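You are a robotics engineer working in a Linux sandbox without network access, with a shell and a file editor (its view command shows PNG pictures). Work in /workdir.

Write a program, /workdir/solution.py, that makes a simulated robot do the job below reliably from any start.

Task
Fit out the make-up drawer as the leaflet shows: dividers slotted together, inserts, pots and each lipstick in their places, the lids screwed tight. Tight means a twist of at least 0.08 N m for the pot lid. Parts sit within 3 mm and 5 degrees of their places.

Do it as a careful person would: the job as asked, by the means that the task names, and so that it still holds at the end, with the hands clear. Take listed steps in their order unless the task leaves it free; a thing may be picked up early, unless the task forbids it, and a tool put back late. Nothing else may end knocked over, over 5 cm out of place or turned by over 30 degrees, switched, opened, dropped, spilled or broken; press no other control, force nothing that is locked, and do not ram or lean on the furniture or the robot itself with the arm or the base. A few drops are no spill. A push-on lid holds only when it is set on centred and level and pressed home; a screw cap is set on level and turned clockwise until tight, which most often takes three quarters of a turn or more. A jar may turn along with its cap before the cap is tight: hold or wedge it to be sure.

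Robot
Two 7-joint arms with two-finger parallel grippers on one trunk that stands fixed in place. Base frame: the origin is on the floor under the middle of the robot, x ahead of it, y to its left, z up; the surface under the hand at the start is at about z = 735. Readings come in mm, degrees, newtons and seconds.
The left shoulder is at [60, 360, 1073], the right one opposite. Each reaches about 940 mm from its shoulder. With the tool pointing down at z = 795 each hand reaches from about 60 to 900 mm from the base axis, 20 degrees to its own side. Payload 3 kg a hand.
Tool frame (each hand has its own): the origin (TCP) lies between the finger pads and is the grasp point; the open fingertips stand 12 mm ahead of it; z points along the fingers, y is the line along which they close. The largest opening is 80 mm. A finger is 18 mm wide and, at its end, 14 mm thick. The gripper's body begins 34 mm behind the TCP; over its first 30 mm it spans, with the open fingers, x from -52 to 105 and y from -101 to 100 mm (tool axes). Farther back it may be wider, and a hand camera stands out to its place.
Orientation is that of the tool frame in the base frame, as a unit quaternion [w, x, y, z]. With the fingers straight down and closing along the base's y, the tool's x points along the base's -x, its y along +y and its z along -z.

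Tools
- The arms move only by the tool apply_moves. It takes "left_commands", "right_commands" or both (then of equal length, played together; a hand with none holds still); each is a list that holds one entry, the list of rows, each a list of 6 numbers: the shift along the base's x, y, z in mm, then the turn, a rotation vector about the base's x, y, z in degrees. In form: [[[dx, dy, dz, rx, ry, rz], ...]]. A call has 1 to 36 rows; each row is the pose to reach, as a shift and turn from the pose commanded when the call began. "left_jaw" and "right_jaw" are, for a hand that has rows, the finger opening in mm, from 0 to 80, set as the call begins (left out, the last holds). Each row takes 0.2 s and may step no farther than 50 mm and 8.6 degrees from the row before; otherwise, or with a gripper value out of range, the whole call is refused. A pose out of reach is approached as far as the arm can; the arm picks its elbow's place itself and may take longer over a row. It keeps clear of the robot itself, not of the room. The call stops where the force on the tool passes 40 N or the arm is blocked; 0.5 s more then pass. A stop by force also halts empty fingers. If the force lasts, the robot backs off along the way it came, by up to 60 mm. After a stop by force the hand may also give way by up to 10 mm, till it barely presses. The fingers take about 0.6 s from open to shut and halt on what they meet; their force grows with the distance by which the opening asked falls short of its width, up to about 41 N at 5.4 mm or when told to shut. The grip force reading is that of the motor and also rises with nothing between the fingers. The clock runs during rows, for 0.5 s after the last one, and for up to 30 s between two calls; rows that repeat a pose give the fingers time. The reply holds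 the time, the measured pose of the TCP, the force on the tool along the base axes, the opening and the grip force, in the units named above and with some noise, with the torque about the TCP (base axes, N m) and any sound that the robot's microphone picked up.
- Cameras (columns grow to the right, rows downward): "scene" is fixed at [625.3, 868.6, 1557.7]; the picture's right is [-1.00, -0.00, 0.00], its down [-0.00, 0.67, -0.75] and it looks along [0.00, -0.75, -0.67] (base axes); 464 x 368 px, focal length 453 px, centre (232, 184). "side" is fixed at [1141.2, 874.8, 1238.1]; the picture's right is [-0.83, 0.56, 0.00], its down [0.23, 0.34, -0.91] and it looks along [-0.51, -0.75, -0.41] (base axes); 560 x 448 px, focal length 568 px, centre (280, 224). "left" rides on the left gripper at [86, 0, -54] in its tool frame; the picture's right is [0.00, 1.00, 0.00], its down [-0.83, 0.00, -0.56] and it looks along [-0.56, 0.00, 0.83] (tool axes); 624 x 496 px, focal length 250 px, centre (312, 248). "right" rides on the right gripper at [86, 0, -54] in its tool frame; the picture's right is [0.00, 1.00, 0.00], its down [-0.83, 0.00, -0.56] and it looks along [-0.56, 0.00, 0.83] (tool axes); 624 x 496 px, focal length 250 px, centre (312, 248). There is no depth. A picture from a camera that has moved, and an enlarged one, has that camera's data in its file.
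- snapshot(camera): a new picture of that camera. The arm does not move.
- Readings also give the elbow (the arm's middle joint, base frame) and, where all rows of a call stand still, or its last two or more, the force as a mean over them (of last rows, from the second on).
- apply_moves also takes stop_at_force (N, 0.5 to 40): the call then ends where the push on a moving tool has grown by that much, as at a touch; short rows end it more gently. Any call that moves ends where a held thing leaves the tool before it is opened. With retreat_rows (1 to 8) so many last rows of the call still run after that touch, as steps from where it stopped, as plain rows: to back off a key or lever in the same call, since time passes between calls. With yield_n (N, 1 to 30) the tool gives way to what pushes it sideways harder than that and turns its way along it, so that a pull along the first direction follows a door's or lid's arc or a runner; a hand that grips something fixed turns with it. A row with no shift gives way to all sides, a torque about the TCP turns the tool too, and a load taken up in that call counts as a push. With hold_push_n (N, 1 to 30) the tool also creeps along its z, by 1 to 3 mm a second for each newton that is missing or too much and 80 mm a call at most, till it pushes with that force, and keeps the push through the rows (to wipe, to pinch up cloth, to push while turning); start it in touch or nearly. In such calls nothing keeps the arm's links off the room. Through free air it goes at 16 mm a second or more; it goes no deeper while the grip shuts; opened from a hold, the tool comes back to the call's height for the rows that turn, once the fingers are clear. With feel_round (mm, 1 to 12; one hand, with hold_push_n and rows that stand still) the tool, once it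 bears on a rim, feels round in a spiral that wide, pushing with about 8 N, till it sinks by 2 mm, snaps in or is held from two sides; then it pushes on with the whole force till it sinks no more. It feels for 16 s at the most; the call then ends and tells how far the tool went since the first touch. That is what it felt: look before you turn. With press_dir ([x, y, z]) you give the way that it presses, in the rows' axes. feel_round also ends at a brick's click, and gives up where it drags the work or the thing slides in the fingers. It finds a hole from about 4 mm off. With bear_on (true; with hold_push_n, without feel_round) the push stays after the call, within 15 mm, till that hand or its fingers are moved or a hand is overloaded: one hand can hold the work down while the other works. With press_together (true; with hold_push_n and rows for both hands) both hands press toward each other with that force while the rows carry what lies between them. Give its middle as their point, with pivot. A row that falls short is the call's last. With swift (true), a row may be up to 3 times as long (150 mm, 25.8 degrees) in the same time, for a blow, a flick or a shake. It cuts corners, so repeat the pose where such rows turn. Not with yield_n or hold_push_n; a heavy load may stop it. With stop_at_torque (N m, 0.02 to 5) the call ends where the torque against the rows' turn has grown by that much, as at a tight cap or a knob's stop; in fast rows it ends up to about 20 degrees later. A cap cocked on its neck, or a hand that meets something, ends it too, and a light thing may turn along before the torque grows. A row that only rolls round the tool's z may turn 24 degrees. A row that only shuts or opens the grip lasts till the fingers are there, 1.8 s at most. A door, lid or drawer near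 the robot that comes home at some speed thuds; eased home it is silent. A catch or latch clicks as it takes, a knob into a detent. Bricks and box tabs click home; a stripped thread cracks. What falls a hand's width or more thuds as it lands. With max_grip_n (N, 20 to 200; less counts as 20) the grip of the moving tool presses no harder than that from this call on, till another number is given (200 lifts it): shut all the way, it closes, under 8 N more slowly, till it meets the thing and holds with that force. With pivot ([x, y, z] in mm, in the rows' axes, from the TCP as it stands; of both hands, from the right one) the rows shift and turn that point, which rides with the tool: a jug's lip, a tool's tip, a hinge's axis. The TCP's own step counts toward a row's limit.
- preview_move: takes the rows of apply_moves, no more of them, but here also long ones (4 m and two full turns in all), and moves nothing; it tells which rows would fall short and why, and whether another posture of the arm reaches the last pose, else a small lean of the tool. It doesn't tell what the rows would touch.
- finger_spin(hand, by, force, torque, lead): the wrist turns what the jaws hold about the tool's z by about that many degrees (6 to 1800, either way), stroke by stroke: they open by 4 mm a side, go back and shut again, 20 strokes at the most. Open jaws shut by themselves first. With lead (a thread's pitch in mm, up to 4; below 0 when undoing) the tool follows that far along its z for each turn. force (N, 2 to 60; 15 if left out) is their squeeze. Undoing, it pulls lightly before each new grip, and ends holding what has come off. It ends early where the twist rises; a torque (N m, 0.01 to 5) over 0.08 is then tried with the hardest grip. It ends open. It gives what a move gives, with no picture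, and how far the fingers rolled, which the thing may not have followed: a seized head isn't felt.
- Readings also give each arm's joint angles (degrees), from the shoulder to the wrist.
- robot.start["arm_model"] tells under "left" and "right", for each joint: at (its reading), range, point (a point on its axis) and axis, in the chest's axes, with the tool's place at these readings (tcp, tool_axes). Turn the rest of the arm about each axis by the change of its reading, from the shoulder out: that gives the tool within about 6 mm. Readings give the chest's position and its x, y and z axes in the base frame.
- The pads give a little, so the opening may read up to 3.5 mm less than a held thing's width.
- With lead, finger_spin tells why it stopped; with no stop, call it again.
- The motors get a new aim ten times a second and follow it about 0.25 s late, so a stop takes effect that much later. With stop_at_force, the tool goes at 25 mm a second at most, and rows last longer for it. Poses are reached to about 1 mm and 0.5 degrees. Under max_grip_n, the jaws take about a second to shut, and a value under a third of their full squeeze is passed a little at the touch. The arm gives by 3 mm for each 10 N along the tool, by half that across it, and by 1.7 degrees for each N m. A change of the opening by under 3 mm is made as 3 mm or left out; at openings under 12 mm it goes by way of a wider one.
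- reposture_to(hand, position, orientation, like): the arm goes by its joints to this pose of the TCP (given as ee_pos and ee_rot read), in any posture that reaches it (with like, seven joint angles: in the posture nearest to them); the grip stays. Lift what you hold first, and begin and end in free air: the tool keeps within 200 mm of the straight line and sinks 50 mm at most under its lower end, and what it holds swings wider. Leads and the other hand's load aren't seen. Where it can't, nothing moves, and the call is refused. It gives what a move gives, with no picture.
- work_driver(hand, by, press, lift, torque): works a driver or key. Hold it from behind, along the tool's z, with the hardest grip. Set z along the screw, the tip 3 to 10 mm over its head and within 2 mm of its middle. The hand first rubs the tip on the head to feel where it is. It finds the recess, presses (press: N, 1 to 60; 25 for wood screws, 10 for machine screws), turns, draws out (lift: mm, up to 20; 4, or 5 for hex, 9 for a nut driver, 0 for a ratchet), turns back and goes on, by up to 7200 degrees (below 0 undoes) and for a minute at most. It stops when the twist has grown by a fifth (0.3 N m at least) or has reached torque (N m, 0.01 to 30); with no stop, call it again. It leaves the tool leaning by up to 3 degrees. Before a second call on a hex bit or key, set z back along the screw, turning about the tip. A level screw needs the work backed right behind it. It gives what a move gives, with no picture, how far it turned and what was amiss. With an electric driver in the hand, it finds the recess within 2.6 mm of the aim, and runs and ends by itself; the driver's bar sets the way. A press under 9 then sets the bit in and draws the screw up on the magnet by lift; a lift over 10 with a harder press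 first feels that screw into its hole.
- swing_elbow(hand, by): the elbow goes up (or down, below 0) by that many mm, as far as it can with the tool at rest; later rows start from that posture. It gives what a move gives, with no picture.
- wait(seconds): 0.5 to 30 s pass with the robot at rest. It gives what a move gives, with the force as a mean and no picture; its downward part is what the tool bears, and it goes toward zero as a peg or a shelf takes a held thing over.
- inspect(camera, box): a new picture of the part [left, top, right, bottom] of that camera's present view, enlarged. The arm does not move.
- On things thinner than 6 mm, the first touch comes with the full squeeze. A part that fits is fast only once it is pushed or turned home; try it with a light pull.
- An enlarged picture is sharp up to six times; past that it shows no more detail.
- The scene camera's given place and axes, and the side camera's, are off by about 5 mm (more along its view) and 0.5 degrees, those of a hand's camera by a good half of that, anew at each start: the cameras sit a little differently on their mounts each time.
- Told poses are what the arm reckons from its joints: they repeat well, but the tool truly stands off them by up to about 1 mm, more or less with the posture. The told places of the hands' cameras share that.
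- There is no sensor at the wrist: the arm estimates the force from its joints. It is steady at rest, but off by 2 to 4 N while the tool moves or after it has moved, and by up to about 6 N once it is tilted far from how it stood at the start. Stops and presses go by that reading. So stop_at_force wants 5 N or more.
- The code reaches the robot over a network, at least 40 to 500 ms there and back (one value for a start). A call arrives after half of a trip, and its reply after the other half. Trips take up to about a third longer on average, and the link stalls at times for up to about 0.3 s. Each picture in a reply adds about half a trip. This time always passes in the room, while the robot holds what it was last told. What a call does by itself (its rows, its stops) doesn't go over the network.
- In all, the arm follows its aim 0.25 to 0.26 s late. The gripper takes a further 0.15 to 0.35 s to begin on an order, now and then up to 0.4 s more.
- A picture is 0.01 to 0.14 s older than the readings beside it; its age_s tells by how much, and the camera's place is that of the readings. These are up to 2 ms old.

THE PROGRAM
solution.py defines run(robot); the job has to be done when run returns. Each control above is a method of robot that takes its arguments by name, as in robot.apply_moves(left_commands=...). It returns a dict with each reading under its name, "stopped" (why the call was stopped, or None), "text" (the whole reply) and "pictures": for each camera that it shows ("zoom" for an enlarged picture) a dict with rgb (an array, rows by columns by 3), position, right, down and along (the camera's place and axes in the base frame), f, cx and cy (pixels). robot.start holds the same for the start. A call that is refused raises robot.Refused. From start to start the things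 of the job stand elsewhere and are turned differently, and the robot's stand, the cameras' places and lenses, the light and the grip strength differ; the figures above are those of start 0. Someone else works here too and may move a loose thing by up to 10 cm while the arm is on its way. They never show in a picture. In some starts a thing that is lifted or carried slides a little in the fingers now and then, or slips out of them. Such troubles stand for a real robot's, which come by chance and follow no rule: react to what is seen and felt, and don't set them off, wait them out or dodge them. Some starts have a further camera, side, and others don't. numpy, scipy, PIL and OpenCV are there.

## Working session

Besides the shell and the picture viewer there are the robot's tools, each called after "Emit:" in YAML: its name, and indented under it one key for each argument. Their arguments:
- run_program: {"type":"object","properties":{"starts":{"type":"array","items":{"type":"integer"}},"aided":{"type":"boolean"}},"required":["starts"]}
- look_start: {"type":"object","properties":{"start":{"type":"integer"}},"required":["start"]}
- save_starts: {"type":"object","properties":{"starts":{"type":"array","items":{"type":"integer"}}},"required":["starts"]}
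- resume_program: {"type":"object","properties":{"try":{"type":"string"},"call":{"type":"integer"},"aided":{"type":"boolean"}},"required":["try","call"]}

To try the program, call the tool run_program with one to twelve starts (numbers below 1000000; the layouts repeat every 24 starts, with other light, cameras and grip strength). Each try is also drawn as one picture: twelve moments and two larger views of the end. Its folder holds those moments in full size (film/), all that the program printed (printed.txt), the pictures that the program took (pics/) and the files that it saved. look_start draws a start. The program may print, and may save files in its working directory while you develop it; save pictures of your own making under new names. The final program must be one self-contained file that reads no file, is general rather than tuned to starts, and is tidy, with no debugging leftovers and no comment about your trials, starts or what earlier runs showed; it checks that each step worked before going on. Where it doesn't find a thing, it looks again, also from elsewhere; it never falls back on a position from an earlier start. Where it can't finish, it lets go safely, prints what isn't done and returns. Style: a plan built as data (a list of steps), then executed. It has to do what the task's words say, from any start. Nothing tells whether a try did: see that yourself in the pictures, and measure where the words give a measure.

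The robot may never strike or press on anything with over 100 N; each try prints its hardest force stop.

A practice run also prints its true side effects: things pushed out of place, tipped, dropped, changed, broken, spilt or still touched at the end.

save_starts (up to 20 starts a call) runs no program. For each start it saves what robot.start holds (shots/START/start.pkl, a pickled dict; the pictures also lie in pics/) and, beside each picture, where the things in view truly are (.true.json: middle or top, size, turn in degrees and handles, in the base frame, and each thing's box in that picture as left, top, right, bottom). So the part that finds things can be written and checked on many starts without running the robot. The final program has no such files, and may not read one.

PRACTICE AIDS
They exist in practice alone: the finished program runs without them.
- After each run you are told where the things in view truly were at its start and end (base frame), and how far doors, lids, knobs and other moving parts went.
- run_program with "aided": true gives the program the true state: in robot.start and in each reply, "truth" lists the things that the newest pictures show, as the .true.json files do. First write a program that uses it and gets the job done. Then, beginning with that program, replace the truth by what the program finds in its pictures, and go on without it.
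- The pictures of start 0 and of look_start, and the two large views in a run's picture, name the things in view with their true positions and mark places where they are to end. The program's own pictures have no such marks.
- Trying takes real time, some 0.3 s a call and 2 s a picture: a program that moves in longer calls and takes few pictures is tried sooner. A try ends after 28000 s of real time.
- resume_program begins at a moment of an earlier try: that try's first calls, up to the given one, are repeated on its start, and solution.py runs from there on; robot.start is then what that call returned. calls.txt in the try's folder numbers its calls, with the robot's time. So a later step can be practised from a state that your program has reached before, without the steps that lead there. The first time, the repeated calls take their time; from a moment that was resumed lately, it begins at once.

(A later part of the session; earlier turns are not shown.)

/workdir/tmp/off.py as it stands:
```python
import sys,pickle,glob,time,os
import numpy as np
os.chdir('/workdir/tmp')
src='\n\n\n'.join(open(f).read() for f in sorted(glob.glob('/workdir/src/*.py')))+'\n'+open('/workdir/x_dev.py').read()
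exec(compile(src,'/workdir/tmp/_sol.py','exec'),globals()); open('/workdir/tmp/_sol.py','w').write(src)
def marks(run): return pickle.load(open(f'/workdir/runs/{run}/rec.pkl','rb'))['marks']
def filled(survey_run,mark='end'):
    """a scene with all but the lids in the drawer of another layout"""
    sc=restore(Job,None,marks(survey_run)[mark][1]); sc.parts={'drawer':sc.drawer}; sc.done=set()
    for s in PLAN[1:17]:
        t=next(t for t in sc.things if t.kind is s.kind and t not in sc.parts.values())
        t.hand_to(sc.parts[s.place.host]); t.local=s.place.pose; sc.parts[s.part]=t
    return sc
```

```bash
cd /workdir && sed -n 331,345p solution.py; cat > tmp/ends.py <<'EOF'
import re,sys,numpy as np
for line in [l for f in sys.argv[1:] for l in open(f)]:
    s,rest=line.split(':',1)
    items=[(m[0].strip(),np.array(eval(m[1])),float(m[2])) for m in re.findall(r'([a-z\- ]+) middle (\[[^\]]*\]), turned (-?[\d.]+)',rest)]
    dy=items[0][2]; ang=[dy]+[dy+((y-dy+45)%90-45) for n,p,y in items[1:6]]
    pts=np.array([p[:2] for n,p,y in items[1:6]]); c=pts.mean(0)
    def rot(a): a=np.radians(a); return np.array([[np.cos(a),np.sin(a)],[-np.sin(a),np.cos(a)]])
    q=(pts-c)@rot(dy).T; nom=np.round(q/32)*32
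    a_pos=dy+np.degrees(np.arctan2((nom[:,0]*q[:,1]-nom[:,1]*q[:,0]).sum(),(nom*q).sum()))
    a=np.clip(0.5*a_pos+0.5*np.mean(ang),dy-.5,dy+.5); R=rot(a)
    worst=[];stand=None
    for n,p,y in items[1:]:
        q=R@(p[:2]-c)
        if n=='lipstick stand': stand=q
        if n.endswith('divider'): e=q-np.round(q/32)*32
        elif n.endswith('lipstick'): e=np.abs(q-stand)-13.5
        else: e=q-np.array([(np.round(q[0]/64-.5)+.5)*64,np.round(q[1]/64)*64])
        worst.append((np.linalg.norm(e),abs((y-dy+45)%90-45),n,e.round(1)))
    w=max(worst,key=lambda w:w[0]); t=max(worst,key=lambda w:w[1])
    print(s,f'worst offset {w[0]:.1f} mm ({w[2]} {w[3]}), worst turn {t[1]:.0f} deg ({t[2]})', 'z', sorted({(n.split()[-1],p[2]) for n,p,y in items[1:]}) == sorted({('divider',755),('stand',761),('pad',761),('caddy',760),('lipstick',772),('lipstick',778),('pot',759)}))
EOF
python3 tmp/ends.py tmp/ends077.txt tmp/ends078.txt
python3 - <<'EOF'
from PIL import Image, ImageDraw
import glob, os
tiles=[]
for d in sorted(glob.glob('/workdir/runs/077_start*'))+sorted(glob.glob('/workdir/runs/078_start*')):
    pics=sorted([p for p in glob.glob(d+'/pics/*.png')], key=lambda p:int(os.path.basename(p).split('_')[0]))
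    print(d, [os.path.basename(p) for p in pics[-4:]])
EOF
```

```text
def pot_shape():
    edges = ring(square(27.1), 0.3) + ring(square(26.9), 25.3) + posts(square(26.9), 0, 25)
    edges += ring(disc(13.4, 36), POT_HEIGHT) + ring(disc(16.1, 36), 26)
    return Shape([Solid(square(26.9), 0, 25.3), Solid(disc(16), 0, POT_HEIGHT)], edges)


def lipstick_shape():
    (base, base_edges), (cap, cap_edges) = rounded(square(8.5), 0, 18, 1.3), rounded(square(8.45), 18, 50, 1.3)
    return Shape([base, cap], base_edges[:4] + base_edges[8:] + cap_edges, 1.5)


def lid_shape():
    edges = ring(disc(19.85, 48), 0.2) + ring(disc(17.5, 48), 0.2) + ring(disc(19.1, 48), 14.6)
    return Shape([Solid(disc(19.8), 0, 13.6), Solid(disc(19), 0, 14.6)], edges)

96 worst offset 1.6 mm (pin caddy [1.5 0.4]), worst turn 2 deg (square pot) z True
98 worst offset 1.9 mm (square pot [1.9 0.4]), worst turn 1 deg (long divider) z True
101 worst offset 3.1 mm (square pot [ 2.7 -1.5]), worst turn 1 deg (blue lipstick) z True
103 worst offset 2.2 mm (square pot [ 1.1 -1.9]), worst turn 2 deg (square pot) z True
105 worst offset 2.2 mm (lipstick stand [2.  0.9]), worst turn 2 deg (square pot) z True
106 worst offset 2.2 mm (lipstick stand [ 2.1 -0.5]), worst turn 4 deg (red lipstick) z True
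111 worst offset 2.8 mm (square pot [ 2.1 -1.8]), worst turn 1 deg (lipstick stand) z True
112 worst offset 2.4 mm (square pot [ 0.7 -2.2]), worst turn 2 deg (square pot) z True
113 worst offset 2.8 mm (square pot [ 0.6 -2.7]), worst turn 2 deg (square pot) z True
114 worst offset 1.8 mm (lipstick stand [ 0.6 -1.7]), worst turn 1 deg (square pot) z True
116 worst offset 2.6 mm (square pot [ 2.1 -1.5]), worst turn 2 deg (orange lipstick) z True
117 worst offset 2.4 mm (lipstick stand [ 2.3 -0.8]), worst turn 3 deg (square pot) z True
118 worst offset 2.5 mm (square pot [ 0.3 -2.5]), worst turn 2 deg (lipstick stand) z True
139 worst offset 2.2 mm (pin caddy [ 2.  -0.8]), worst turn 1 deg (pin caddy) z True
121 worst offset 2.7 mm (lipstick stand [ 2.4 -1.2]), worst turn 2 deg (square pot) z True
123 worst offset 1.5 mm (square pot [ 1.2 -1. ]), worst turn 2 deg (black lipstick) z True
/workdir/runs/077_start101 ['1421_zoom.png', '1426_right.png', '1429_zoom.png', '1432_right.png']
/workdir/runs/077_start103 ['1313_left.png', '1314_zoom.png', '1323_left.png', '1324_zoom.png']
/workdir/runs/077_start105 ['1390_right.png', '1391_zoom.png', '1400_right.png', '1401_zoom.png']
/workdir/runs/077_start106 ['1497_zoom.png', '1501_zoom.png', '1504_zoom.png', '1507_zoom.png']
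/workdir/runs/077_start111 ['1386_left.png', '1387_zoom.png', '1396_left.png', '1397_zoom.png']
/workdir/runs/077_start112 ['1347_left.png', '1348_zoom.png', '1357_left.png', '1358_zoom.png']
/workdir/runs/077_start96 ['1275_zoom.png', '1281_zoom.png', '1284_zoom.png', '1287_zoom.png']
/workdir/runs/077_start98 ['1196_zoom.png', '1201_right.png', '1204_zoom.png', '1207_right.png']
/workdir/runs/078_start113 ['1341_zoom.png', '1345_zoom.png', '1348_zoom.png', '1351_zoom.png']
/workdir/runs/078_start114 ['1213_left.png', '1214_zoom.png', '1223_left.png', '1224_zoom.png']
/workdir/runs/078_start116 ['1316_zoom.png', '1320_zoom.png', '1323_zoom.png', '1326_zoom.png']
/workdir/runs/078_start117 ['1301_left.png', '1302_zoom.png', '1311_left.png', '1312_zoom.png']
/workdir/runs/078_start118 ['1185_zoom.png', '1191_zoom.png', '1194_zoom.png', '1197_zoom.png']
/workdir/runs/078_start121 ['1449_zoom.png', '1455_zoom.png', '1458_zoom.png', '1461_zoom.png']
/workdir/runs/078_start123 ['1181_zoom.png', '1185_zoom.png', '1188_zoom.png', '1191_zoom.png']
/workdir/runs/078_start139 ['1223_zoom.png', '1227_zoom.png', '1230_zoom.png', '1233_zoom.png']
```

```bash
cd /workdir; sed -n 2085,2352p solution.py
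```

```text
        tops = [(*spot, patch.max() - 1) for spot, patch in zip(spots, patches) if len(patch)]
        shifts = [apply(lengthwise, [x, y, 0]) for distance in (25, 45, 70) for x, y in disc(distance, 12)]
        room = min(self.clearance(skin, thing), 0) - 0.5
        shifts.sort(key=lambda shift: norm(shift) + gap(square(1, *(middle + shift)[:2]), self.table) / 4)
        for shift in shifts:
            end, swept = frame(*shift) @ thing.pose, np.vstack(skin + np.linspace(0, shift, 25)[:, None])
            helps = self.clearance(swept, thing) > room and any(self.first_grips(thing, end))
            if helps and (press := self.reach_down(tops, thing, shift)):
                arm, tool = press
                self.travel(arm, raised(tool, 40), 0)
                self.touch(arm, tool, above=10)
                self.rub(arm, middle[:2], (middle + shift)[:2], 0, GENTLE_PUSH)
                thing.pose, thing.failed_grips = end, []
                self.forget(thing)
                return
        raise Trouble(f'the fingers cannot get at the {thing.kind.name}')

    # ---- putting things in

    def supply(self, kind, place):
        """The thing of a kind, not yet used, to take for a place: one that is in the way, else the easiest to carry."""
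        self.seek_missing()
        for _ in range(2):
            spare = [t for t in self.things if t.kind is kind and t not in self.parts.values()]
            if spare:
                return min(spare, key=lambda t: len(spare) > 1 and (
                    not self.lies_in(t, place), t.tries // 3, not self.in_the_way(t), self.effort(t, t.pose, place),
                    t.carrier is not None))
            if not self.seek_everywhere(kind):
                raise Trouble(f'no {kind.name} is to be found')

    def in_the_way(self, thing):
        """Whether a loose thing lies in the drawer or across the dividers in the rack, and can be taken from there."""
        below = (self.drawer, *self.riders(self.rack)) * (thing.carrier is None)
        return any(gap(thing.outline, t.outline) < -4 for t in below) and any(self.first_grips(thing, thing.pose))

    def lies_in(self, thing, place):
        """Whether a thing has got into a place, if not all the way."""
        goal = frame_of(place.host) @ place.pose
        off = untwist(inv(nearest_twin(goal, thing.pose, thing.kind.period)) @ thing.pose)
        return norm(off[:2]) < 4 and norm(off[3:]) < 8 and off[2] < max(3, 0.6 * (place.mouth - place.pose[2, 3]))

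    def carry(self, thing, place):
        """Bring a thing to its place, or at least to where it is easier to take."""
        thing.tries += 1
        place = self.workable(thing, place)
        if thing.carrier is self.rack and self.effort(thing, thing.pose, place) > 9:
            if path := self.rack_path(thing.kind, place):
                self.shift_rack(path)
        if thing.carrier is None and len(thing.failed_grips) > 3:
            self.draw_out(thing)
        elif way := self.choose(thing, place):
            self.pick(thing, way)
            self.put(thing, place, way)
        elif not self.relay(thing, place) and not self.turn_over(thing, place):
            self.draw_out(thing)

    def press_home(self, divider, seat):
        """Push a divider down into its grooves and notches, and feel that it is down."""
        before = self.drawer.pose
        press = self.reach_down(apply(before @ seat, [[0, 0, DIVIDER_HEIGHT]]), divider)
        if press is None:
            raise Trouble(f'the fingertips cannot get at the {divider.kind.name}')
        arm, tool = press
        self.travel(arm, raised(tool, 55), 0)
        self.sight_host(arm, self.drawer, [arm.look()])
        tool = self.drawer.pose @ inv(before) @ tool
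        high = self.touch(arm, tool, 12, 55)
        if 1.5 <= high < 19:
            high = self.touch(arm, tool, 25, high + 5)
        arm.go(raised(tool, 55), 15)
        if high >= 1.5:
            self.lose(divider)

    def confirm(self, thing, place):
        """See that a thing sits in its place."""
        seat = nearest_twin(place.host.pose @ place.pose, thing.pose, thing.kind.period)
        arm = min(self.arms, key=lambda arm: norm(arm.pose[:3, 3] - seat[:3, 3]))
        thing.hand_to(place.host)
        thing.pose = seat
        if norm(arm.pose[:3, 3] - seat[:3, 3]) > 120:
            arm = self.nearest_arm(seat[:3, 3])
            self.glance(arm, seat[:3, 3], TABLE + 130)
        views = [arm.look(), arm.look(thing.corners)]
        self.sight_host(arm, self.drawer, views)
        spans = [0, 0, 0, 0, 0, 0] if thing.kind in DIVIDERS else [3, 3, 0, 0, 0, 4]
        found = fit(thing.shape, thing.pose, views, [2, 2, 0.7, 0.3, 0.3, 3], spans, others=self.bodies(thing))
        if found.score < 0.55:
            self.lose(thing)

    def fit_in(self, step):
        place = self.place_of(step)
        for _ in range(4):
            thing = self.supply(step.kind, place)
            if self.lies_in(thing, place):
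                break
            self.carry(thing, place)
        else:
            raise Trouble(f'the {thing.kind.name} has not got to its place')
        if thing.kind in DIVIDERS:
            self.press_home(thing, place.pose)
        self.confirm(thing, place)
        self.parts[step.part], self.seats[step.part] = thing, place.pose

    # ---- screwing lids tight

    def stroke_for(self, lid):
        """The length, the arm, the first heading and the pitch of a long clockwise stroke on top of a lid."""
        top, best = np.r_[lid.pose[:2, 3], TABLE + FLOOR + LID_SEATED + LID_HEIGHT], (0, None)
        skin, arms = hand_points(PRESS_OPENING), sorted(self.arms, key=lambda arm: arm.pose[2, 3] > HIGH)
        for pitch, arm in itertools.product((0, 7, -7, 14, -14, 17, 20, 24, 28, 32, 37, 42), arms):
            headings = bearing(top - arm.shoulder) + np.sort(arm.sign * np.arange(*arm.roll_range, 8))[::-1]
            tools = [pressing(top, heading, pitch) for heading in headings]
            free = [arm.strain_below(tool) < np.inf and self.clearance(apply(tool, skin), lid, lid.carrier) > -0.5
                    for tool in tools]
            for ok, group in itertools.groupby(zip(headings, free), key=itemgetter(1)):
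                arc = [heading for heading, _ in group]
                if ok and arc[0] - arc[-1] - 8 > best[0]:
                    best = (min(arc[0] - arc[-1] - 8, 280), arm, arc[0] - 4, pitch)
            if best[0] >= 70:
                break
        if best[0] < 24:
            raise Trouble('the lid is out of reach')
        return best

    def over_lid(self, step, whole=False):
        """Hover over a lid and see where its pot stands."""
        lid = self.parts[step.part]
        pot = lid.carrier
        length, arm, heading, pitch = self.stroke_for(lid)
        heading -= 0 if whole else min(length / 2 - 12, 40)
        self.travel(arm, raised(pressing(apply(lid.pose, [0, 0, LID_HEIGHT]), heading, pitch), 28), PRESS_OPENING)
        self.sight_host(arm, self.drawer, [arm.look()])
        views = [arm.look(np.vstack([pot.corners, lid.corners]))]
        found = fit(pot.shape.plus(lid.shape, lid.local), levelled(pot.pose, TABLE + FLOOR), views,
                    [2, 2, 0.3, 0, 0, 3], [5, 5, 0, 0, 0, 7], others=self.bodies(lid, pot))
        if found.score < 0.35:
            raise Trouble('the lid is not to be seen on its pot')
        pot.pose, goal = found.pose, nearest_twin(self.drawer.pose @ step.place.pose, found.pose, 90)
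        tool = pressing(apply(lid.pose, [0, 0, LID_HEIGHT]), heading, pitch)
        return Hover(arm, tool, length, yaw_of(inv(goal) @ pot.pose), apart(goal, pot.pose))

    def turn_lid(self, step, arm, turn, push):
        """Turn a lid under the touching fingertips, holding its pot to the middle of the cell."""
        centre, seat = self.parts[step.part].pose[:2, 3], (self.drawer.pose @ step.place.pose)[:2, 3]
        outward = centre - arm.shoulder[:2]
        self.rub(arm, centre, seat - SAG * push * outward / norm(outward), turn, push)

    def screw_down(self, step):
        """Turn a lid clockwise under a light push until it sinks no further."""
        lid, heights, total, push = self.parts[step.part], [], 0, LIGHT_PUSH
        while push < FIRM_PUSH and total < 2500:
            arm, tool, length, *_ = self.over_lid(step, whole=True)
            height = lid.local[2, 3] + self.touch(arm, tool)
            earlier = [before for turned, before in heights if turned <= total - 250]
            heights.append((total, height))
            lid.local = frame(z=max(height - length * THREAD / 360, LID_SEATED))
            if earlier and earlier[-1] - height < 0.55:
                if height < LID_SEATED + 1.5:
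                    arm.go(raised(arm.pose, 30), 10)
                    return
                push, heights = push + 6, heights[-1:]
            self.turn_lid(step, arm, -length, push)
            total += length
        self.undo(step.part, 'the lid does not take the thread')

    def stroke(self, step, hover, turn, push):
        """Make a short stroke on a seated lid, and see what has come of it."""
        self.touch(hover.arm, hover.tool)
        self.turn_lid(step, hover.arm, np.clip(turn, -SHORT_STROKE, SHORT_STROKE), push)
        return self.over_lid(step)

    def tighten(self, step):
        """Wind a seated lid up in short strokes under a firm push: the fingertips slip only when it is tight."""
        hover = self.over_lid(step)
        for _ in range(3):
            hover = self.stroke(step, hover, -SHORT_STROKE, FIRM_PUSH)

    def square_up(self, step):
        """Bring a closed pot, which the tightening has wedged askew, back to the middle of its cell.

        A gentle push turns it back a little too far, so that the last turn is a firm clockwise one. That is lengthened
        until the pot follows it against the friction of the floor, which shows that the lid is tight."""
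        hover, gain = self.over_lid(step), 1
        for _ in range(8):
            if hover.skew < 1.2:
                before, turn = hover.skew, gain * (9 - hover.skew)
                hover = self.stroke(step, hover, turn, GENTLE_PUSH)
                gain = 2 if hover.skew - before < turn / 5 else 1
        before = hover.skew
        for gain in (1, 2, 4, 8, 8, 8):
            hover = self.stroke(step, hover, -gain * (max(before, 1.2) + 1.2), FIRM_PUSH)
            if hover.skew < before - 1:
                break
        else:
            self.done -= {(Job.screw_down, step.part), (Job.tighten, step.part)}
            raise Trouble('the pot does not follow its lid')
        for _ in range(3):
            if hover.offset > 1.6:
                hover = self.stroke(step, hover, 0, GENTLE_PUSH)
        if not -2.2 < hover.skew < 3 or hover.offset > 2.3:
            raise Trouble('the pot does not end up square in its cell')

    def look_over(self, step):
        """See once more that all the parts sit in their places, and bring up the steps again for those that do not."""
        middle = self.drawer.pose[:3, 3]
        arm = self.nearest_arm(middle)
        views = [v for turn in (-70, 0, 70) for v in self.glance(arm, middle, TABLE + 150, turn, self.drawer.corners)]
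        self.sight_host(arm, self.drawer, views)
        for part, thing in list(self.parts.items())[1:]:
            found = refit(thing.shape, thing.pose, views, self.bodies(thing), 3)
            seat = nearest_twin(thing.carrier.pose @ self.seats[part], found.pose, thing.kind.period)
            if found.score > 0.5 and self.riders(thing):
                thing.pose = found.pose
            if found.count > 60 and found.score < 0.3 and not self.riders(thing):
                self.forget(thing)
                self.undo(part, f'the {part} is not in its place')
            askew = apart(seat, found.pose) > 2.3 or abs(yaw_of(inv(seat) @ found.pose)) > 3.3
            if thing.kind is POT and found.score > 0.5 and askew:
                self.done -= {(Job.square_up, name) for name, lid in self.parts.items() if lid.carrier is thing}

    # ---- the frame around the steps

    def set_aside(self, thing):
        """Put a held thing down at the nearest resting place."""
        rests = sorted(self.rests(thing), key=lambda rest: apart(frame_of(rest.host) @ rest.pose, thing.pose))
        for rest in rests[:40]:
            if onward := self.onward(thing, thing.way, rest):
                self.put(thing, rest, onward[1])
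                return

    def set_down(self, arm, thing):
        """Put down what a hand still holds: at a resting place, else where it was taken up, else on what is below."""
        for _ in range(3):
            with suppress(Trouble, self.robot.Refused):
                if thing.carrier is arm and arm.jaws(0) > 1.5:
                    self.set_aside(thing)
        if thing.carrier is arm:
            with suppress(Trouble, self.robot.Refused):
                if arm.width > 1.5 and thing.origin[0] is arm:
                    self.travel(arm, raised(thing.origin[1], 25))
                if arm.width > 1.5:
                    arm.feel(raised(arm.pose, TABLE - 3 - thing.corners[:, 2].min()))
            self.forget(thing)
            arm.jaws(max(thing.way.grip.width + 6, 13))

    def clear_hands(self):
        """Set down whatever the hands still hold, and raise them."""
        for arm in self.arms:
            with suppress(Trouble, self.robot.Refused):
                if thing := self.load(arm):
                    self.set_down(arm, thing)
            with suppress(Trouble, self.robot.Refused):
                if arm.pose[2, 3] < TABLE + 140:
                    arm.play(arm.line(arm.pose, at_height(arm.pose, TABLE + 150), 12))

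    def attempt(self, step, again):
        """Try a step once. Whatever goes wrong, it is reported and the hands are left free for the next try."""
        try:
            if again and self.parts:
                self.check_drawer()
            step.action(self, step)
            self.done.add((step.action, step.part))
        except Exception as trouble:
            print(f'{step.part}: {trouble}')
            self.clear_hands()
```

```bash
cd /workdir && cat sq.sh; cat x_dev.py | head -80; grep -n "log(" src/h_job.py; ls runs | tail -50 | tr '\n' ' '
```

```text
#!/bin/bash
grep -E "PHASE|\] pot |rub|TEXT|sound|Trace|Error|TROUBLE|stopped" $1/log.txt | cut -d' ' -f2- | sed 's/\[ */[/' | tr -d '[]' | awk '$1=="pot"{printf "(%s %s %s) ",$2,$3,$7; next} $1=="rub"{printf "<p%s %.0f@%s> ",$3,$4,$5; next} {print "\n" substr($0,1,110)}' | grep -v '^$'
import resource, pickle, time, traceback, base64
LOG=open('log.txt','w'); REC=[]; CALLS=[0]
def log(*a):
    f=lambda x: np.array2string(np.asarray(x,float),precision=2,suppress_small=True,max_line_width=200) if isinstance(x,(np.ndarray,float,np.floating)) else str(x)
    LOG.write(f'[{CALLS[0]}/{len(REC)}] '+' '.join(f(x) for x in a)+'\n'); LOG.flush()
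class Counting:
    def __init__(s,r): s._r=r; s.start=r.start; s.Refused=r.Refused
    def __getattr__(s,n):
        g=getattr(s._r,n)
        def call(**k):
            CALLS[0]+=1; r=g(**k)
            if not isinstance(r,dict): return r
            if r.get('stopped') and 'as was asked' not in str(r['stopped']): log('   stopped:',str(r['stopped'])[:160])
            for key in r:
                if 'sound' in key or 'heard' in key: log('   sound:',r[key])
            s.last=r
            for line in str(r['text'] if isinstance(r,dict) else '').splitlines():
                if any(w in line.lower() for w in ('sound','heard','microphone','crack','thud','click')): log('   TEXT:',line[:200])
            return r
        return call
SCENE=[None]
def state_of(sc):
    idx=lambda c: c.side if isinstance(c,Arm) else sc.things.index(c) if c in sc.things else None
    return dict(things=[(t.kind.name,t.local,idx(t.carrier)) for t in sc.things],gripped=[getattr(t,'gripped',None) for t in sc.things],done=[(a.__name__,p) for a,p in getattr(sc,'done',())],parts={n:sc.things.index(t) for n,t in getattr(sc,'parts',{}).items() if t in sc.things},extra={k:getattr(sc,k,None) for k in ('table','rack_home')},arms=[dict(mount=a.mount,white=a.white,camera=a.camera,bias=a.bias.copy(),looks=a.looks,shoulder=a.shoulder,roll_range=a.roll_range,pose=a.pose,width=a.width) for a in sc.arms])
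_look=Arm.look
def look(self,points=None):
    v=_look(self,points)
    REC.append(dict(jpg=cv2.imencode('.jpg',v.rgb,[1,97])[1],told=v.told,pose=v.pose,white=v.white,f=v.focal,centre=v.centre,tool=self.pose,width=self.width,side=self.side,call=CALLS[0],state=state_of(SCENE[0]) if SCENE[0] else None)); return v
Arm.look=look
MARKS={}
def mark(sc,name): MARKS[name]=(CALLS[0],state_of(sc)); log('== mark',name)
def restore(cls,robot,st):
    sc=cls.__new__(cls); sc.robot=robot; sc.arms=[]; sc.things=[]
    for side,d in zip(('left','right'),st['arms']):
        a=Arm.__new__(Arm); a.robot=robot; a.side=side; a.sign=1 if side=='left' else -1; a.bias=np.zeros(3); a.looks=0; a.__dict__.update(d); a.bias=a.bias.copy(); del a.__dict__['camera']; a.parking=tool_pose(346,525*a.sign,1100,0); a.easy_joints=[10,-17,8,135,3,62,17]; a.stray=np.zeros(3); a.moves=0
        if robot is not None:
            r=robot.wait(seconds=0.5); a.note(r); a.lens=View(robot.snapshot(camera=side)['pictures'][side])
        sc.arms.append(a)
    K={k.name:k for k in globals().values() if isinstance(k,Kind)}
    for n,l,c in st['things']: sc.add(K[n],l)
    for t,(n,l,c) in zip(sc.things,st['things']):
        t.carrier=None if c is None else sc.arms[c=='right'] if isinstance(c,str) else sc.things[c]; t.local=l
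    one=lambda k: next((t for t in sc.things if t.kind is k),None)
    sc.drawer,sc.leaflet,sc.rack=one(DRAWER),one(LEAFLET),one(RACK)
    sc.seats={s.part:s.place.pose for s in PLAN if s.action is Job.fit_in}; sc.missing=[]; sc.parts={n:sc.things[i] for n,i in st.get('parts',{}).items()}; sc.__dict__.update(st.get('extra',{}))
    for t,g in zip(sc.things,st.get('gripped',[])): t.gripped=g
    sc.done={(getattr(Job,a.replace("centre","square_up")),p) for a,p in st.get('done',[])}
    return sc
def dump(): pickle.dump(dict(rec=REC,marks=MARKS),open('rec.pkl','wb'))
def pitch_of(tool): return np.degrees(np.arctan2(-tool[2, 0], -tool[2, 2]))
56:        log('shift rack', untwist(inv(start) @ path[-1]))
93:                log('relay to', rests[k].pose[:2, 3], costs[k], len(rests))
126:                log('nudge', thing.kind.name, shift)
165:        log('room', place.room)
188:        log('pressed', high)
191:            log('pressed', high)
209:        log('check', thing.kind.name, untwist(inv(thing.pose) @ found.pose), found.score, found.count)
259:        log('pot', untwist(inv(self.drawer.pose @ step.place.pose) @ nearest_twin(found.pose, self.drawer.pose, 90)), found.score, found.count)
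278:            log('height', total, height)
337:            log('FINAL', part, untwist(inv(seat) @ found.pose)[[0, 1, 5]], round(float(found.score), 2), found.count, untwist(inv(found.pose) @ fit(thing.shape, found.pose, views, [2, 2, 2, 1, 1, 2], others=self.bodies(thing)).pose)[2:5])
369:            log('LET GO', thing.kind.name, thing.pose[:3, 3] - [0, 0, TABLE])
392:            log('TROUBLE', step.part, trouble if isinstance(trouble, Trouble) else traceback.format_exc())
063_start7 064_start19 065_start19 066_start54 067_start54 068_start54 069_start54 070_start54 071_start54 072_start54 073_start59 073_start60 073_start61 073_start62 073_start63 073_start64 073_start65 073_start66 075_start59 075_start61 075_start66 075_start73 075_start75 075_start80 075_start83 075_start84 076_start100 076_start102 076_start104 076_start109 076_start110 076_start115 076_start119 076_start80 077_start101 077_start103 077_start105 077_start106 077_start111 077_start112 077_start96 077_start98 078_start113 078_start114 078_start116 078_start117 078_start118 078_start121 078_start123 078_start139 
```

```bash
cd /workdir && cat tmp/o8.py | head -50; grep -h FINAL runs/075_start{59,61,66,73,75,83,84}/log.txt | grep " pot " | cut -c1-90; ls runs/077_start101/pics | tail -16; grep -n "SAG\|GENTLE_PUSH" solution.py | head; grep -n "def rub" -A22 solution.py; grep -n "^class View" -A45 solution.py
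```

```text
exec(open('/workdir/tmp/off.py').read())
import json
from PIL import Image
def view(n):
    f=glob.glob(f'/workdir/runs/076_start115/pics/{n}_*.png')[0]; d=json.load(open(f[:-3]+'json')); d['rgb']=np.array(Image.open(f).convert('RGB'))
    return View(d,None,210.0)
V=[view(n) for n in (384,388,391,395,399)]
sc=restore(Job,None,marks('075_start66')['s7'][1])
sc.things=[t for t in sc.things if t is sc.drawer or t.carrier is sc.drawer]
sc.drawer.pose=frame(567.5,492.5,TABLE,-99.2)
f=sc.fit_holder(sc.drawer,sc.drawer.pose,V,[3,3,1,.2,.2,1],[6,6,0,0,0,2]); print(untwist(f.pose).round(1),f.score,f.count); sc.drawer.pose=f.pose
c=np.r_[496,403,TABLE]; out=[]
for vs in (V[:3],V):
    t=time.time(); g=Hunt(PAD,vs,sc.bodies(),c,130).locate([]); print(apply(g.pose,PAD.shape.middle).round(1),round(tilt_of(g.pose)),g.pose[2,:3].round(2),g.score,g.count,time.time()-t); out.append(g.pose)
pickle.dump((sc.drawer.pose,out),open('/workdir/tmp/pad115.pkl','wb'))
for pose in out:
    pad=sc.add(PAD,pose)
    print('clearance of the pad',sc.clearance(apply(pose,PAD.shape.skin[0]),pad))
    print('first',[(round(c,1),w.grip.side.round(),w.grip.pitch,w.grip.depth) for c,w in itertools.islice(sc.first_grips(pad,pose),5)])
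    grips=side_grips(pad.shape,PAD.box,PAD.period)+top_grips(pad.shape,PAD.hold); rows=[]
    for c,w in sc.takings(pad,pose,grips):
        tool=tool_at(pose,w.grip,max(0,7-w.grip.depth))
        rows.append((round(float(sc.hand_room(tool,w.grip.width+3,pad)),1),round(float(c),1),w.arm.side,w.grip.side.round().tolist(),w.grip.pose[:3,1].round().tolist(),w.grip.pitch,w.grip.depth,w.grip.pose[:3,3].round().tolist()))
    for r in sorted([r for r in rows if r[1]<np.inf],reverse=True)[:8]: print(r)
    sc.things.remove(pad)
ims=[]
for v in V:
    im=v.rgb[...,::-1].copy()
    for pose,col in zip(out,((0,255,0),(0,255,255))):
        P=v.project(apply(pose,[(x,y,z) for z in (0,32) for x,y in square(28.5)]))
        for a,b in [(i,(i+1)%4) for i in range(4)]+[(4+i,4+(i+1)%4) for i in range(4)]+[(i,i+4) for i in range(4)]: cv2.line(im,tuple(P[a].round().astype(int).tolist()),tuple(P[b].round().astype(int).tolist()),col,1)
    m=P.mean(0).astype(int); x,y=np.clip(m-110,0,[im.shape[1]-220,im.shape[0]-220]); ims.append(cv2.resize(im[y:y+220,x:x+220],(380,380)))
cv2.imwrite('/workdir/tmp/a.png',np.hstack(ims))
[1204/355] FINAL back left pot [-0.49  0.51 -1.29] 0.92 166 [-0.09  0.3   0.06]
[1204/355] FINAL back right pot [-0.01  0.8  -1.13] 0.82 226 [-0.38  0.24 -0.44]
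[1204/355] FINAL front left pot [ 0.45  1.41 -0.36] 0.92 231 [ 0.32  0.33 -0.31]
[1204/355] FINAL front right pot [-0.76 -0.45 -1.41] 0.88 296 [ 0.76  0.2  -0.27]
[1320/377] FINAL back left pot [-0.88  1.02  0.63] 0.97 125 [-0.44  0.46 -0.34]
[1320/377] FINAL back right pot [-0.92  0.29  0.11] 0.68 256 [-0.58 -0.08 -0.8 ]
[1320/377] FINAL front left pot [-0.42  1.4   0.89] 0.84 255 [ 0.03 -0.06 -0.13]
[1320/377] FINAL front right pot [-0.66 -0.13  0.84] 0.79 287 [ 0.83 -0.05 -0.47]
[1308/380] FINAL back left pot [ 0.18  1.72 -0.25] 0.99 117 [ 0.83 -0.05  0.1 ]
[1308/380] FINAL back right pot [-1.59  0.79  0.14] 0.85 135 [ 0.6   0.45 -0.31]
[1308/380] FINAL front left pot [-0.17  1.29  2.23] 0.73 250 [ 0.97 -0.17  0.23]
[1308/380] FINAL front right pot [-1.66 -0.72 -1.67] 0.62 271 [ 1.62  0.02 -0.36]
[1226/360] FINAL back left pot [-0.93  0.76 -1.05] 0.99 134 [-0.05  0.48  0.04]
[1226/360] FINAL back right pot [-0.46  1.11 -3.32] 0.73 200 [-0.29  0.41 -0.62]
[1226/360] FINAL front left pot [-1.52  0.54 -0.82] 0.94 227 [0.62 0.05 0.23]
[1226/360] FINAL front right pot [-1.47  1.12 -2.79] 0.87 274 [ 0.38 -0.21 -0.51]
[1189/351] FINAL back left pot [-1.02  1.02 -0.9 ] 0.95 126 [-0.04  0.3  -0.44]
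[1189/351] FINAL back right pot [-0.44  0.68 -2.17] 0.79 231 [-0.46  0.39 -0.54]
[1189/351] FINAL front left pot [-2.    0.23 -1.08] 0.97 221 [ 0.64 -0.04  0.31]
[1189/351] FINAL front right pot [-0.93  0.59 -1.1 ] 0.71 288 [ 1.29  0.13 -0.37]
[1333/349] FINAL back left pot [-1.24  1.56 -1.39] 1. 116 [ 0.36  0.32 -0.35]
[1333/349] FINAL back right pot [-0.38  0.96 -2.07] 0.76 234 [ 0.35  0.79 -0.89]
[1333/349] FINAL front left pot [ 0.01  0.75 -0.97] 0.85 237 [ 0.62  0.08 -0.43]
[1333/349] FINAL front right pot [-1.61  0.05 -1.46] 0.76 317 [ 0.77  0.28 -0.48]
[1278/374] FINAL back left pot [-0.95  1.1  -2.33] 0.65 276 [ 1.07  0.2  -0.63]
[1278/374] FINAL back right pot [ 0.33  0.28 -0.53] 0.97 266 [ 0.61 -0.15 -0.04]
[1278/374] FINAL front left pot [-0.23 -0.2  -2.56] 0.86 222 [0.21 0.4  0.33]
[1278/374] FINAL front right pot [-0.14  0.99 -1.45] 0.96 146 [ 0.62  0.43 -0.25]
969_right.json
969_right.png
970_zoom.json
970_zoom.png
979_right.json
979_right.png
980_zoom.json
980_zoom.png
984_right.json
984_right.png
985_zoom.json
985_zoom.png
995_right.json
995_right.png
996_zoom.json
996_zoom.png
1974:GENTLE_PUSH, LIGHT_PUSH, FIRM_PUSH = 6, 10, 24
1976:SAG = 0.06  # how far a push drives the hand away from its shoulder, in mm per newton
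2096:                self.rub(arm, middle[:2], (middle + shift)[:2], 0, GENTLE_PUSH)
2231:        self.rub(arm, centre, seat - SAG * push * outward / norm(outward), turn, push)
2272:                hover = self.stroke(step, hover, turn, GENTLE_PUSH)
2284:                hover = self.stroke(step, hover, 0, GENTLE_PUSH)
1843:    def rub(self, arm, centre, target, turn, push):
1844-        """Press the touching fingertips on a thing, draw its centre to a target, turn it about that, and lift off."""
1845-        touch, down = inv(frame(*centre)) @ arm.pose, dict(hold_push_n=push, press_dir=[0, 0, -1])
1846-        arm.play([arm.pose] * 6, **down)
1847-        shares = np.r_[np.linspace(0, 1, int(norm(target - centre) / 4) + 2)[1:], np.ones(int(abs(turn) / 8.3) + 2)]
1848-        turns = np.r_[np.linspace(0, turn, len(shares) - 1), turn]
1849-        rows = [frame(*centre + share * (target - centre), 0, angle) @ touch for share, angle in zip(shares, turns)]
1850-        for part in np.array_split(rows, len(rows) // 37 + 1):
1851-            arm.play([at_height(row, arm.pose[2, 3]) for row in part], **down)
1852-        arm.play([raised(arm.pose, dz) for dz in (4, 12, 22, 32, 32)])
1853-
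1854-
1855-# ---------------------------------------------------------------- turning things over, from hand to hand
1856-
1857-STAND_OFF = 190
1858-
1859-
1860-def hands_apart(first, second):
1861-    """Whether two hands can hold a thing with these grips, and come and go, without touching."""
1862-    for grip, other in ((first, second), (second, first)):
1863-        solid, points = hand_shape(round(other.width + 12), True), hand_points(round(grip.width + 12))
1864-        for back, other_back in ((0, 0), (20, 0), (50, 0), (0, 20), (0, 50)):
1865-            tool, other_tool = tool_at(np.eye(4), grip, back), tool_at(np.eye(4), other, other_back)
454:class View:
455-    """A picture with its camera. blockers: (shape, pose) pairs that stood in the way when it was taken."""
456-
457-    def __init__(self, picture, mount=None, white=255.0):
458-        self.rgb, self.white = picture['rgb'], white
459-        u, _, vt = np.linalg.svd(np.array([picture['right'], picture['down'], picture['along']], float).T)
460-        self.told = np.eye(4)
461-        self.told[:3, :3], self.told[:3, 3] = u @ vt, picture['position']
462-        self.pose = self.told if mount is None else self.told @ mount
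463-        self.focal = picture['f']
464-        self.centre = np.array([picture['cx'], picture['cy']]) - 0.5
465-        self.blockers = []
466-
467-    @cached_property
468-    def tone(self):
469-        """The picture with its dark parts lifted, so that edges in shade count too."""
470-        return 16 * np.sqrt(self.rgb.astype(np.float32) + 8)
471-
472-    @cached_property
473-    def grain(self):
474-        """The edge strength that noise alone gives."""
475-        smooth = self.tone[:-8:2] + self.tone[1:-7:2] + self.tone[3:-5:2] + self.tone[5:-3:2] + self.tone[6:-2:2]
476-        return np.median(norm(smooth[::4, 2:] - smooth[::4, :-2], axis=2)) / 10
477-
478-    @lru_cache(48)
479-    def likeness(self, colour):
480-        """How much each pixel looks like a colour, from 0 to 1."""
481-        (hue, width), saturations, values = COLOURS[colour]
482-        h, s, v = cv2.split(cv2.cvtColor((self.rgb / self.white).astype(np.float32), cv2.COLOR_RGB2HSV))
483-        like = np.maximum(np.clip(2.5 - 2 * abs(wrap(h - hue)) / width, 0, 1), np.clip(2 - s / 0.035, 0, 1))
484-        for channel, (low, high) in ((s, saturations), (v, values)):
485-            like *= np.clip(np.minimum(channel - low, high - channel) / 0.1 + 0.5, 0, 1)
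486-        return like
487-
488-    @property
489-    def eye(self):
490-        return self.pose[:3, 3]
491-
492-    def local(self, points):
493-        return (points - self.eye) @ self.pose[:3, :3]
494-
495-    def project(self, points, nearest=1e-3):
496-        q = self.local(points)
497-        return self.centre + self.focal * q[..., :2] / np.maximum(q[..., 2:], nearest)
498-
499-    def meets(self, uv, z):
```

```bash
cd /workdir && grep -n "^def fit" -A60 solution.py | head -130; grep -n "def sight_host" -A32 solution.py; grep -n "^def refit" -A12 solution.py
```

```text
588:def fit(shape, pose, views, sigma, spans=None, pivot=None, others=(), mount_sigma=None, reaches=(2.0, 1.2, 0.8, 0.8)):
589-    """Fit a shape's edges to pictures.
590-
591-    sigma tells how free the pose is along and about the axes of the pivot frame (the pose itself unless given).
592-    With mount_sigma the views' common camera mount is fitted too. The score is the share of visible edge points
593-    that have an edge under them."""
594-    offset = np.eye(4) if pivot is None else inv(pose) @ pivot
595-    if spans is not None:
596-        pose = vote(shape, pose, views, spans, pose @ offset, others)
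597-    prior = 1 / np.maximum(np.r_[sigma, np.zeros(6) if mount_sigma is None else mount_sigma], 1e-4) ** 2
598-    moved, score, count = np.zeros(12), 0.0, 0
599-    for reach in reaches:
600-        slopes, misses, floors, count = [], [], [], 0
601-        for view in views:
602-            probe = Probe(view, shape, pose, reach, others)
603-            if probe.count:
604-                points = apply(pose, shape.points[probe.used])
605-                miss, found = probe.peaks(reach)
606-                both = np.c_[probe.slopes(points, pose @ offset), -probe.slopes(points, view.pose)]
607-                slopes.append((both / probe.scale[:, None])[found])
608-                misses.append((miss / probe.scale)[found])
609-                floors.append(0.5 / probe.scale[found])
610-                count += probe.count
611-        if sum(map(len, misses)) < 8:
612-            return Fit(pose, 0.0, count)
613-        slopes, misses, floors = np.vstack(slopes), np.concatenate(misses), np.concatenate(floors)
614-        step = np.zeros(12)
615-        for _ in range(5):
616-            noise = np.hypot(0.25, floors)
617-            weight = 1 / (1 + ((misses - slopes @ step) / np.hypot(0.25 * reach, floors)) ** 2) / noise ** 2 / 4
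618-            step = np.linalg.solve((slopes.T * weight) @ slopes + np.diag(prior),
619-                                   slopes.T @ (weight * misses) - prior * moved)
620-        moved += step
621-        pose = pose @ offset @ twist(step[:6]) @ inv(offset)
622-        if mount_sigma is not None:
623-            for view in views:
624-                view.pose = view.pose @ twist(step[6:])
625-        score = (abs(misses - slopes @ step) < np.hypot(0.45, floors)).sum() / count
626-    return Fit(pose, score, count)
627-
628-
629-def contrast(shape, pose, views, others):
630-    """How strong the edges are that lie right under a shape's own, from 0 to 1. Faint reflections count for little."""
631-    strengths = [[0.0]]
632-    for probe in (Probe(view, shape, pose, 1.0, others) for view in views):
633-        if probe.count:
634-            spacing = probe.step / np.hypot(0.5 * probe.scale, 1)
635-            offsets = np.arange(-probe.half - 1, probe.half + 2) * spacing[:, None]
636-            strengths.append((probe.strength * np.exp(-offsets ** 2)).max(1))
637-    strengths = np.concatenate(strengths)
638-    return np.mean(strengths / (strengths + 16))
639-
640-
641-def calibrate(views, drawer):
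642-    """Fit the drawer together with the mount of the camera that took the views. Gives the fit and the mount."""
643-    singles = [(v, fit(DRAWER.shape, drawer, [v], [5, 5, 5, 0, 0, 1], [20, 20, 0, 0, 0, 2], reaches=(4, 3, 2)))
644-               for v in views]
645-    points = DRAWER.shape.points[::40]
646-    sightings = [(v, v.local(apply(f.pose, points))) for v, f in singles if f.score > 0.5 and f.count > 200]
647-
648-    def misses(p):
1377:    def sight_host(self, arm, host, views):
1378-        """Measure anew where the drawer, the rack or a thing in the drawer stands."""
1379-        level = levelled(host.pose, TABLE if host.carrier is None else TABLE + FLOOR)
1380-        sigma = [3, 3, 1, 0.2, 0.2, 1] if host is self.drawer else [2, 2, 0.7, 0.2, 0.2, 2]
1381-        near, wide = (self.fit_holder(host, level, views, sigma, spans) for spans in (None, [4, 4, 0, 0, 0, 0]))
1382-        found = wide if wide.score > near.score + 0.04 and wide.count > 0.7 * near.count else near
1383-        shifted = host.carrier is None and self.search_host(host, views, 0).score > found.score + 0.08
1384-        if found.score > 0.55 and found.count > 25 and not shifted:
1385-            host.pose = found.pose
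1386-            return
1387-        holder, back = host.carrier or host, arm.pose
1388-        found = self.search_host(holder, [arm.look()], 0)
1389-        if found.score < 0.55:
1390-            arm.go(at_height(back, max(back[2, 3], TABLE + 220)))
1391-            found = self.search_host(holder, [arm.look()], 120)
1392-        if found.score < 0.55:
1393-            raise Trouble(f'the {holder.kind.name} is not to be seen')
1394-        before, holder.pose = holder.pose, found.pose
1395-        if norm(holder.corners - apply(before, holder.shape.corners), axis=1).max() > 12:
1396-            raise Trouble(f'the {holder.kind.name} has moved')
1397-        arm.go(back)
1398-
1399-    def check_drawer(self):
1400-        middle = self.drawer.pose[:3, 3]
1401-        arm = self.nearest_arm(middle)
1402-        self.sight_host(arm, self.drawer, self.glance(arm, middle, TABLE + 200))
1403-
1404-    def gone(self, things, views):
1405-        """Those of the things that the views show not to be where they were."""
1406-        fits = [refit(t.shape, t.pose, views, self.bodies(t)) for t in things]
1407-        return [t for t, found in zip(things, fits) if found.count > 30 and found.score < 0.35]
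1408-
1409-    def free_slots(self, *without):
827:def refit(shape, pose, views, others, span=4):
828-    """Fit a thing anew near a pose, letting it slide and turn over the ground only."""
829-    turn, pivot = np.degrees(2 * span / shape.size.max()), frame(*apply(pose, shape.middle))
830-    return fit(shape.plain, pose, views, [3, 3, 0, 0, 0, 5], [span, span, 0, 0, 0, turn], pivot, others)
831-
832-
833-def polish(kind, pose, views, others):
834-    """Fit a thing freely near a pose, also trying it rolled a little."""
835-    shape, middle = kind.shape.plain, frame(*kind.shape.middle)
836-    if kind in DIVIDERS:
837-        spans, turns = [8, 3, 3, 0, 0, 0], [(roll, 0, 0) for roll in (0, -24, -12, 12, 24)]
838-    else:
839-        spans, turns = [3, 3, 3, 0, 0, 0], [(0, 0, 0), *10 * np.eye(3), *-10 * np.eye(3)]
```

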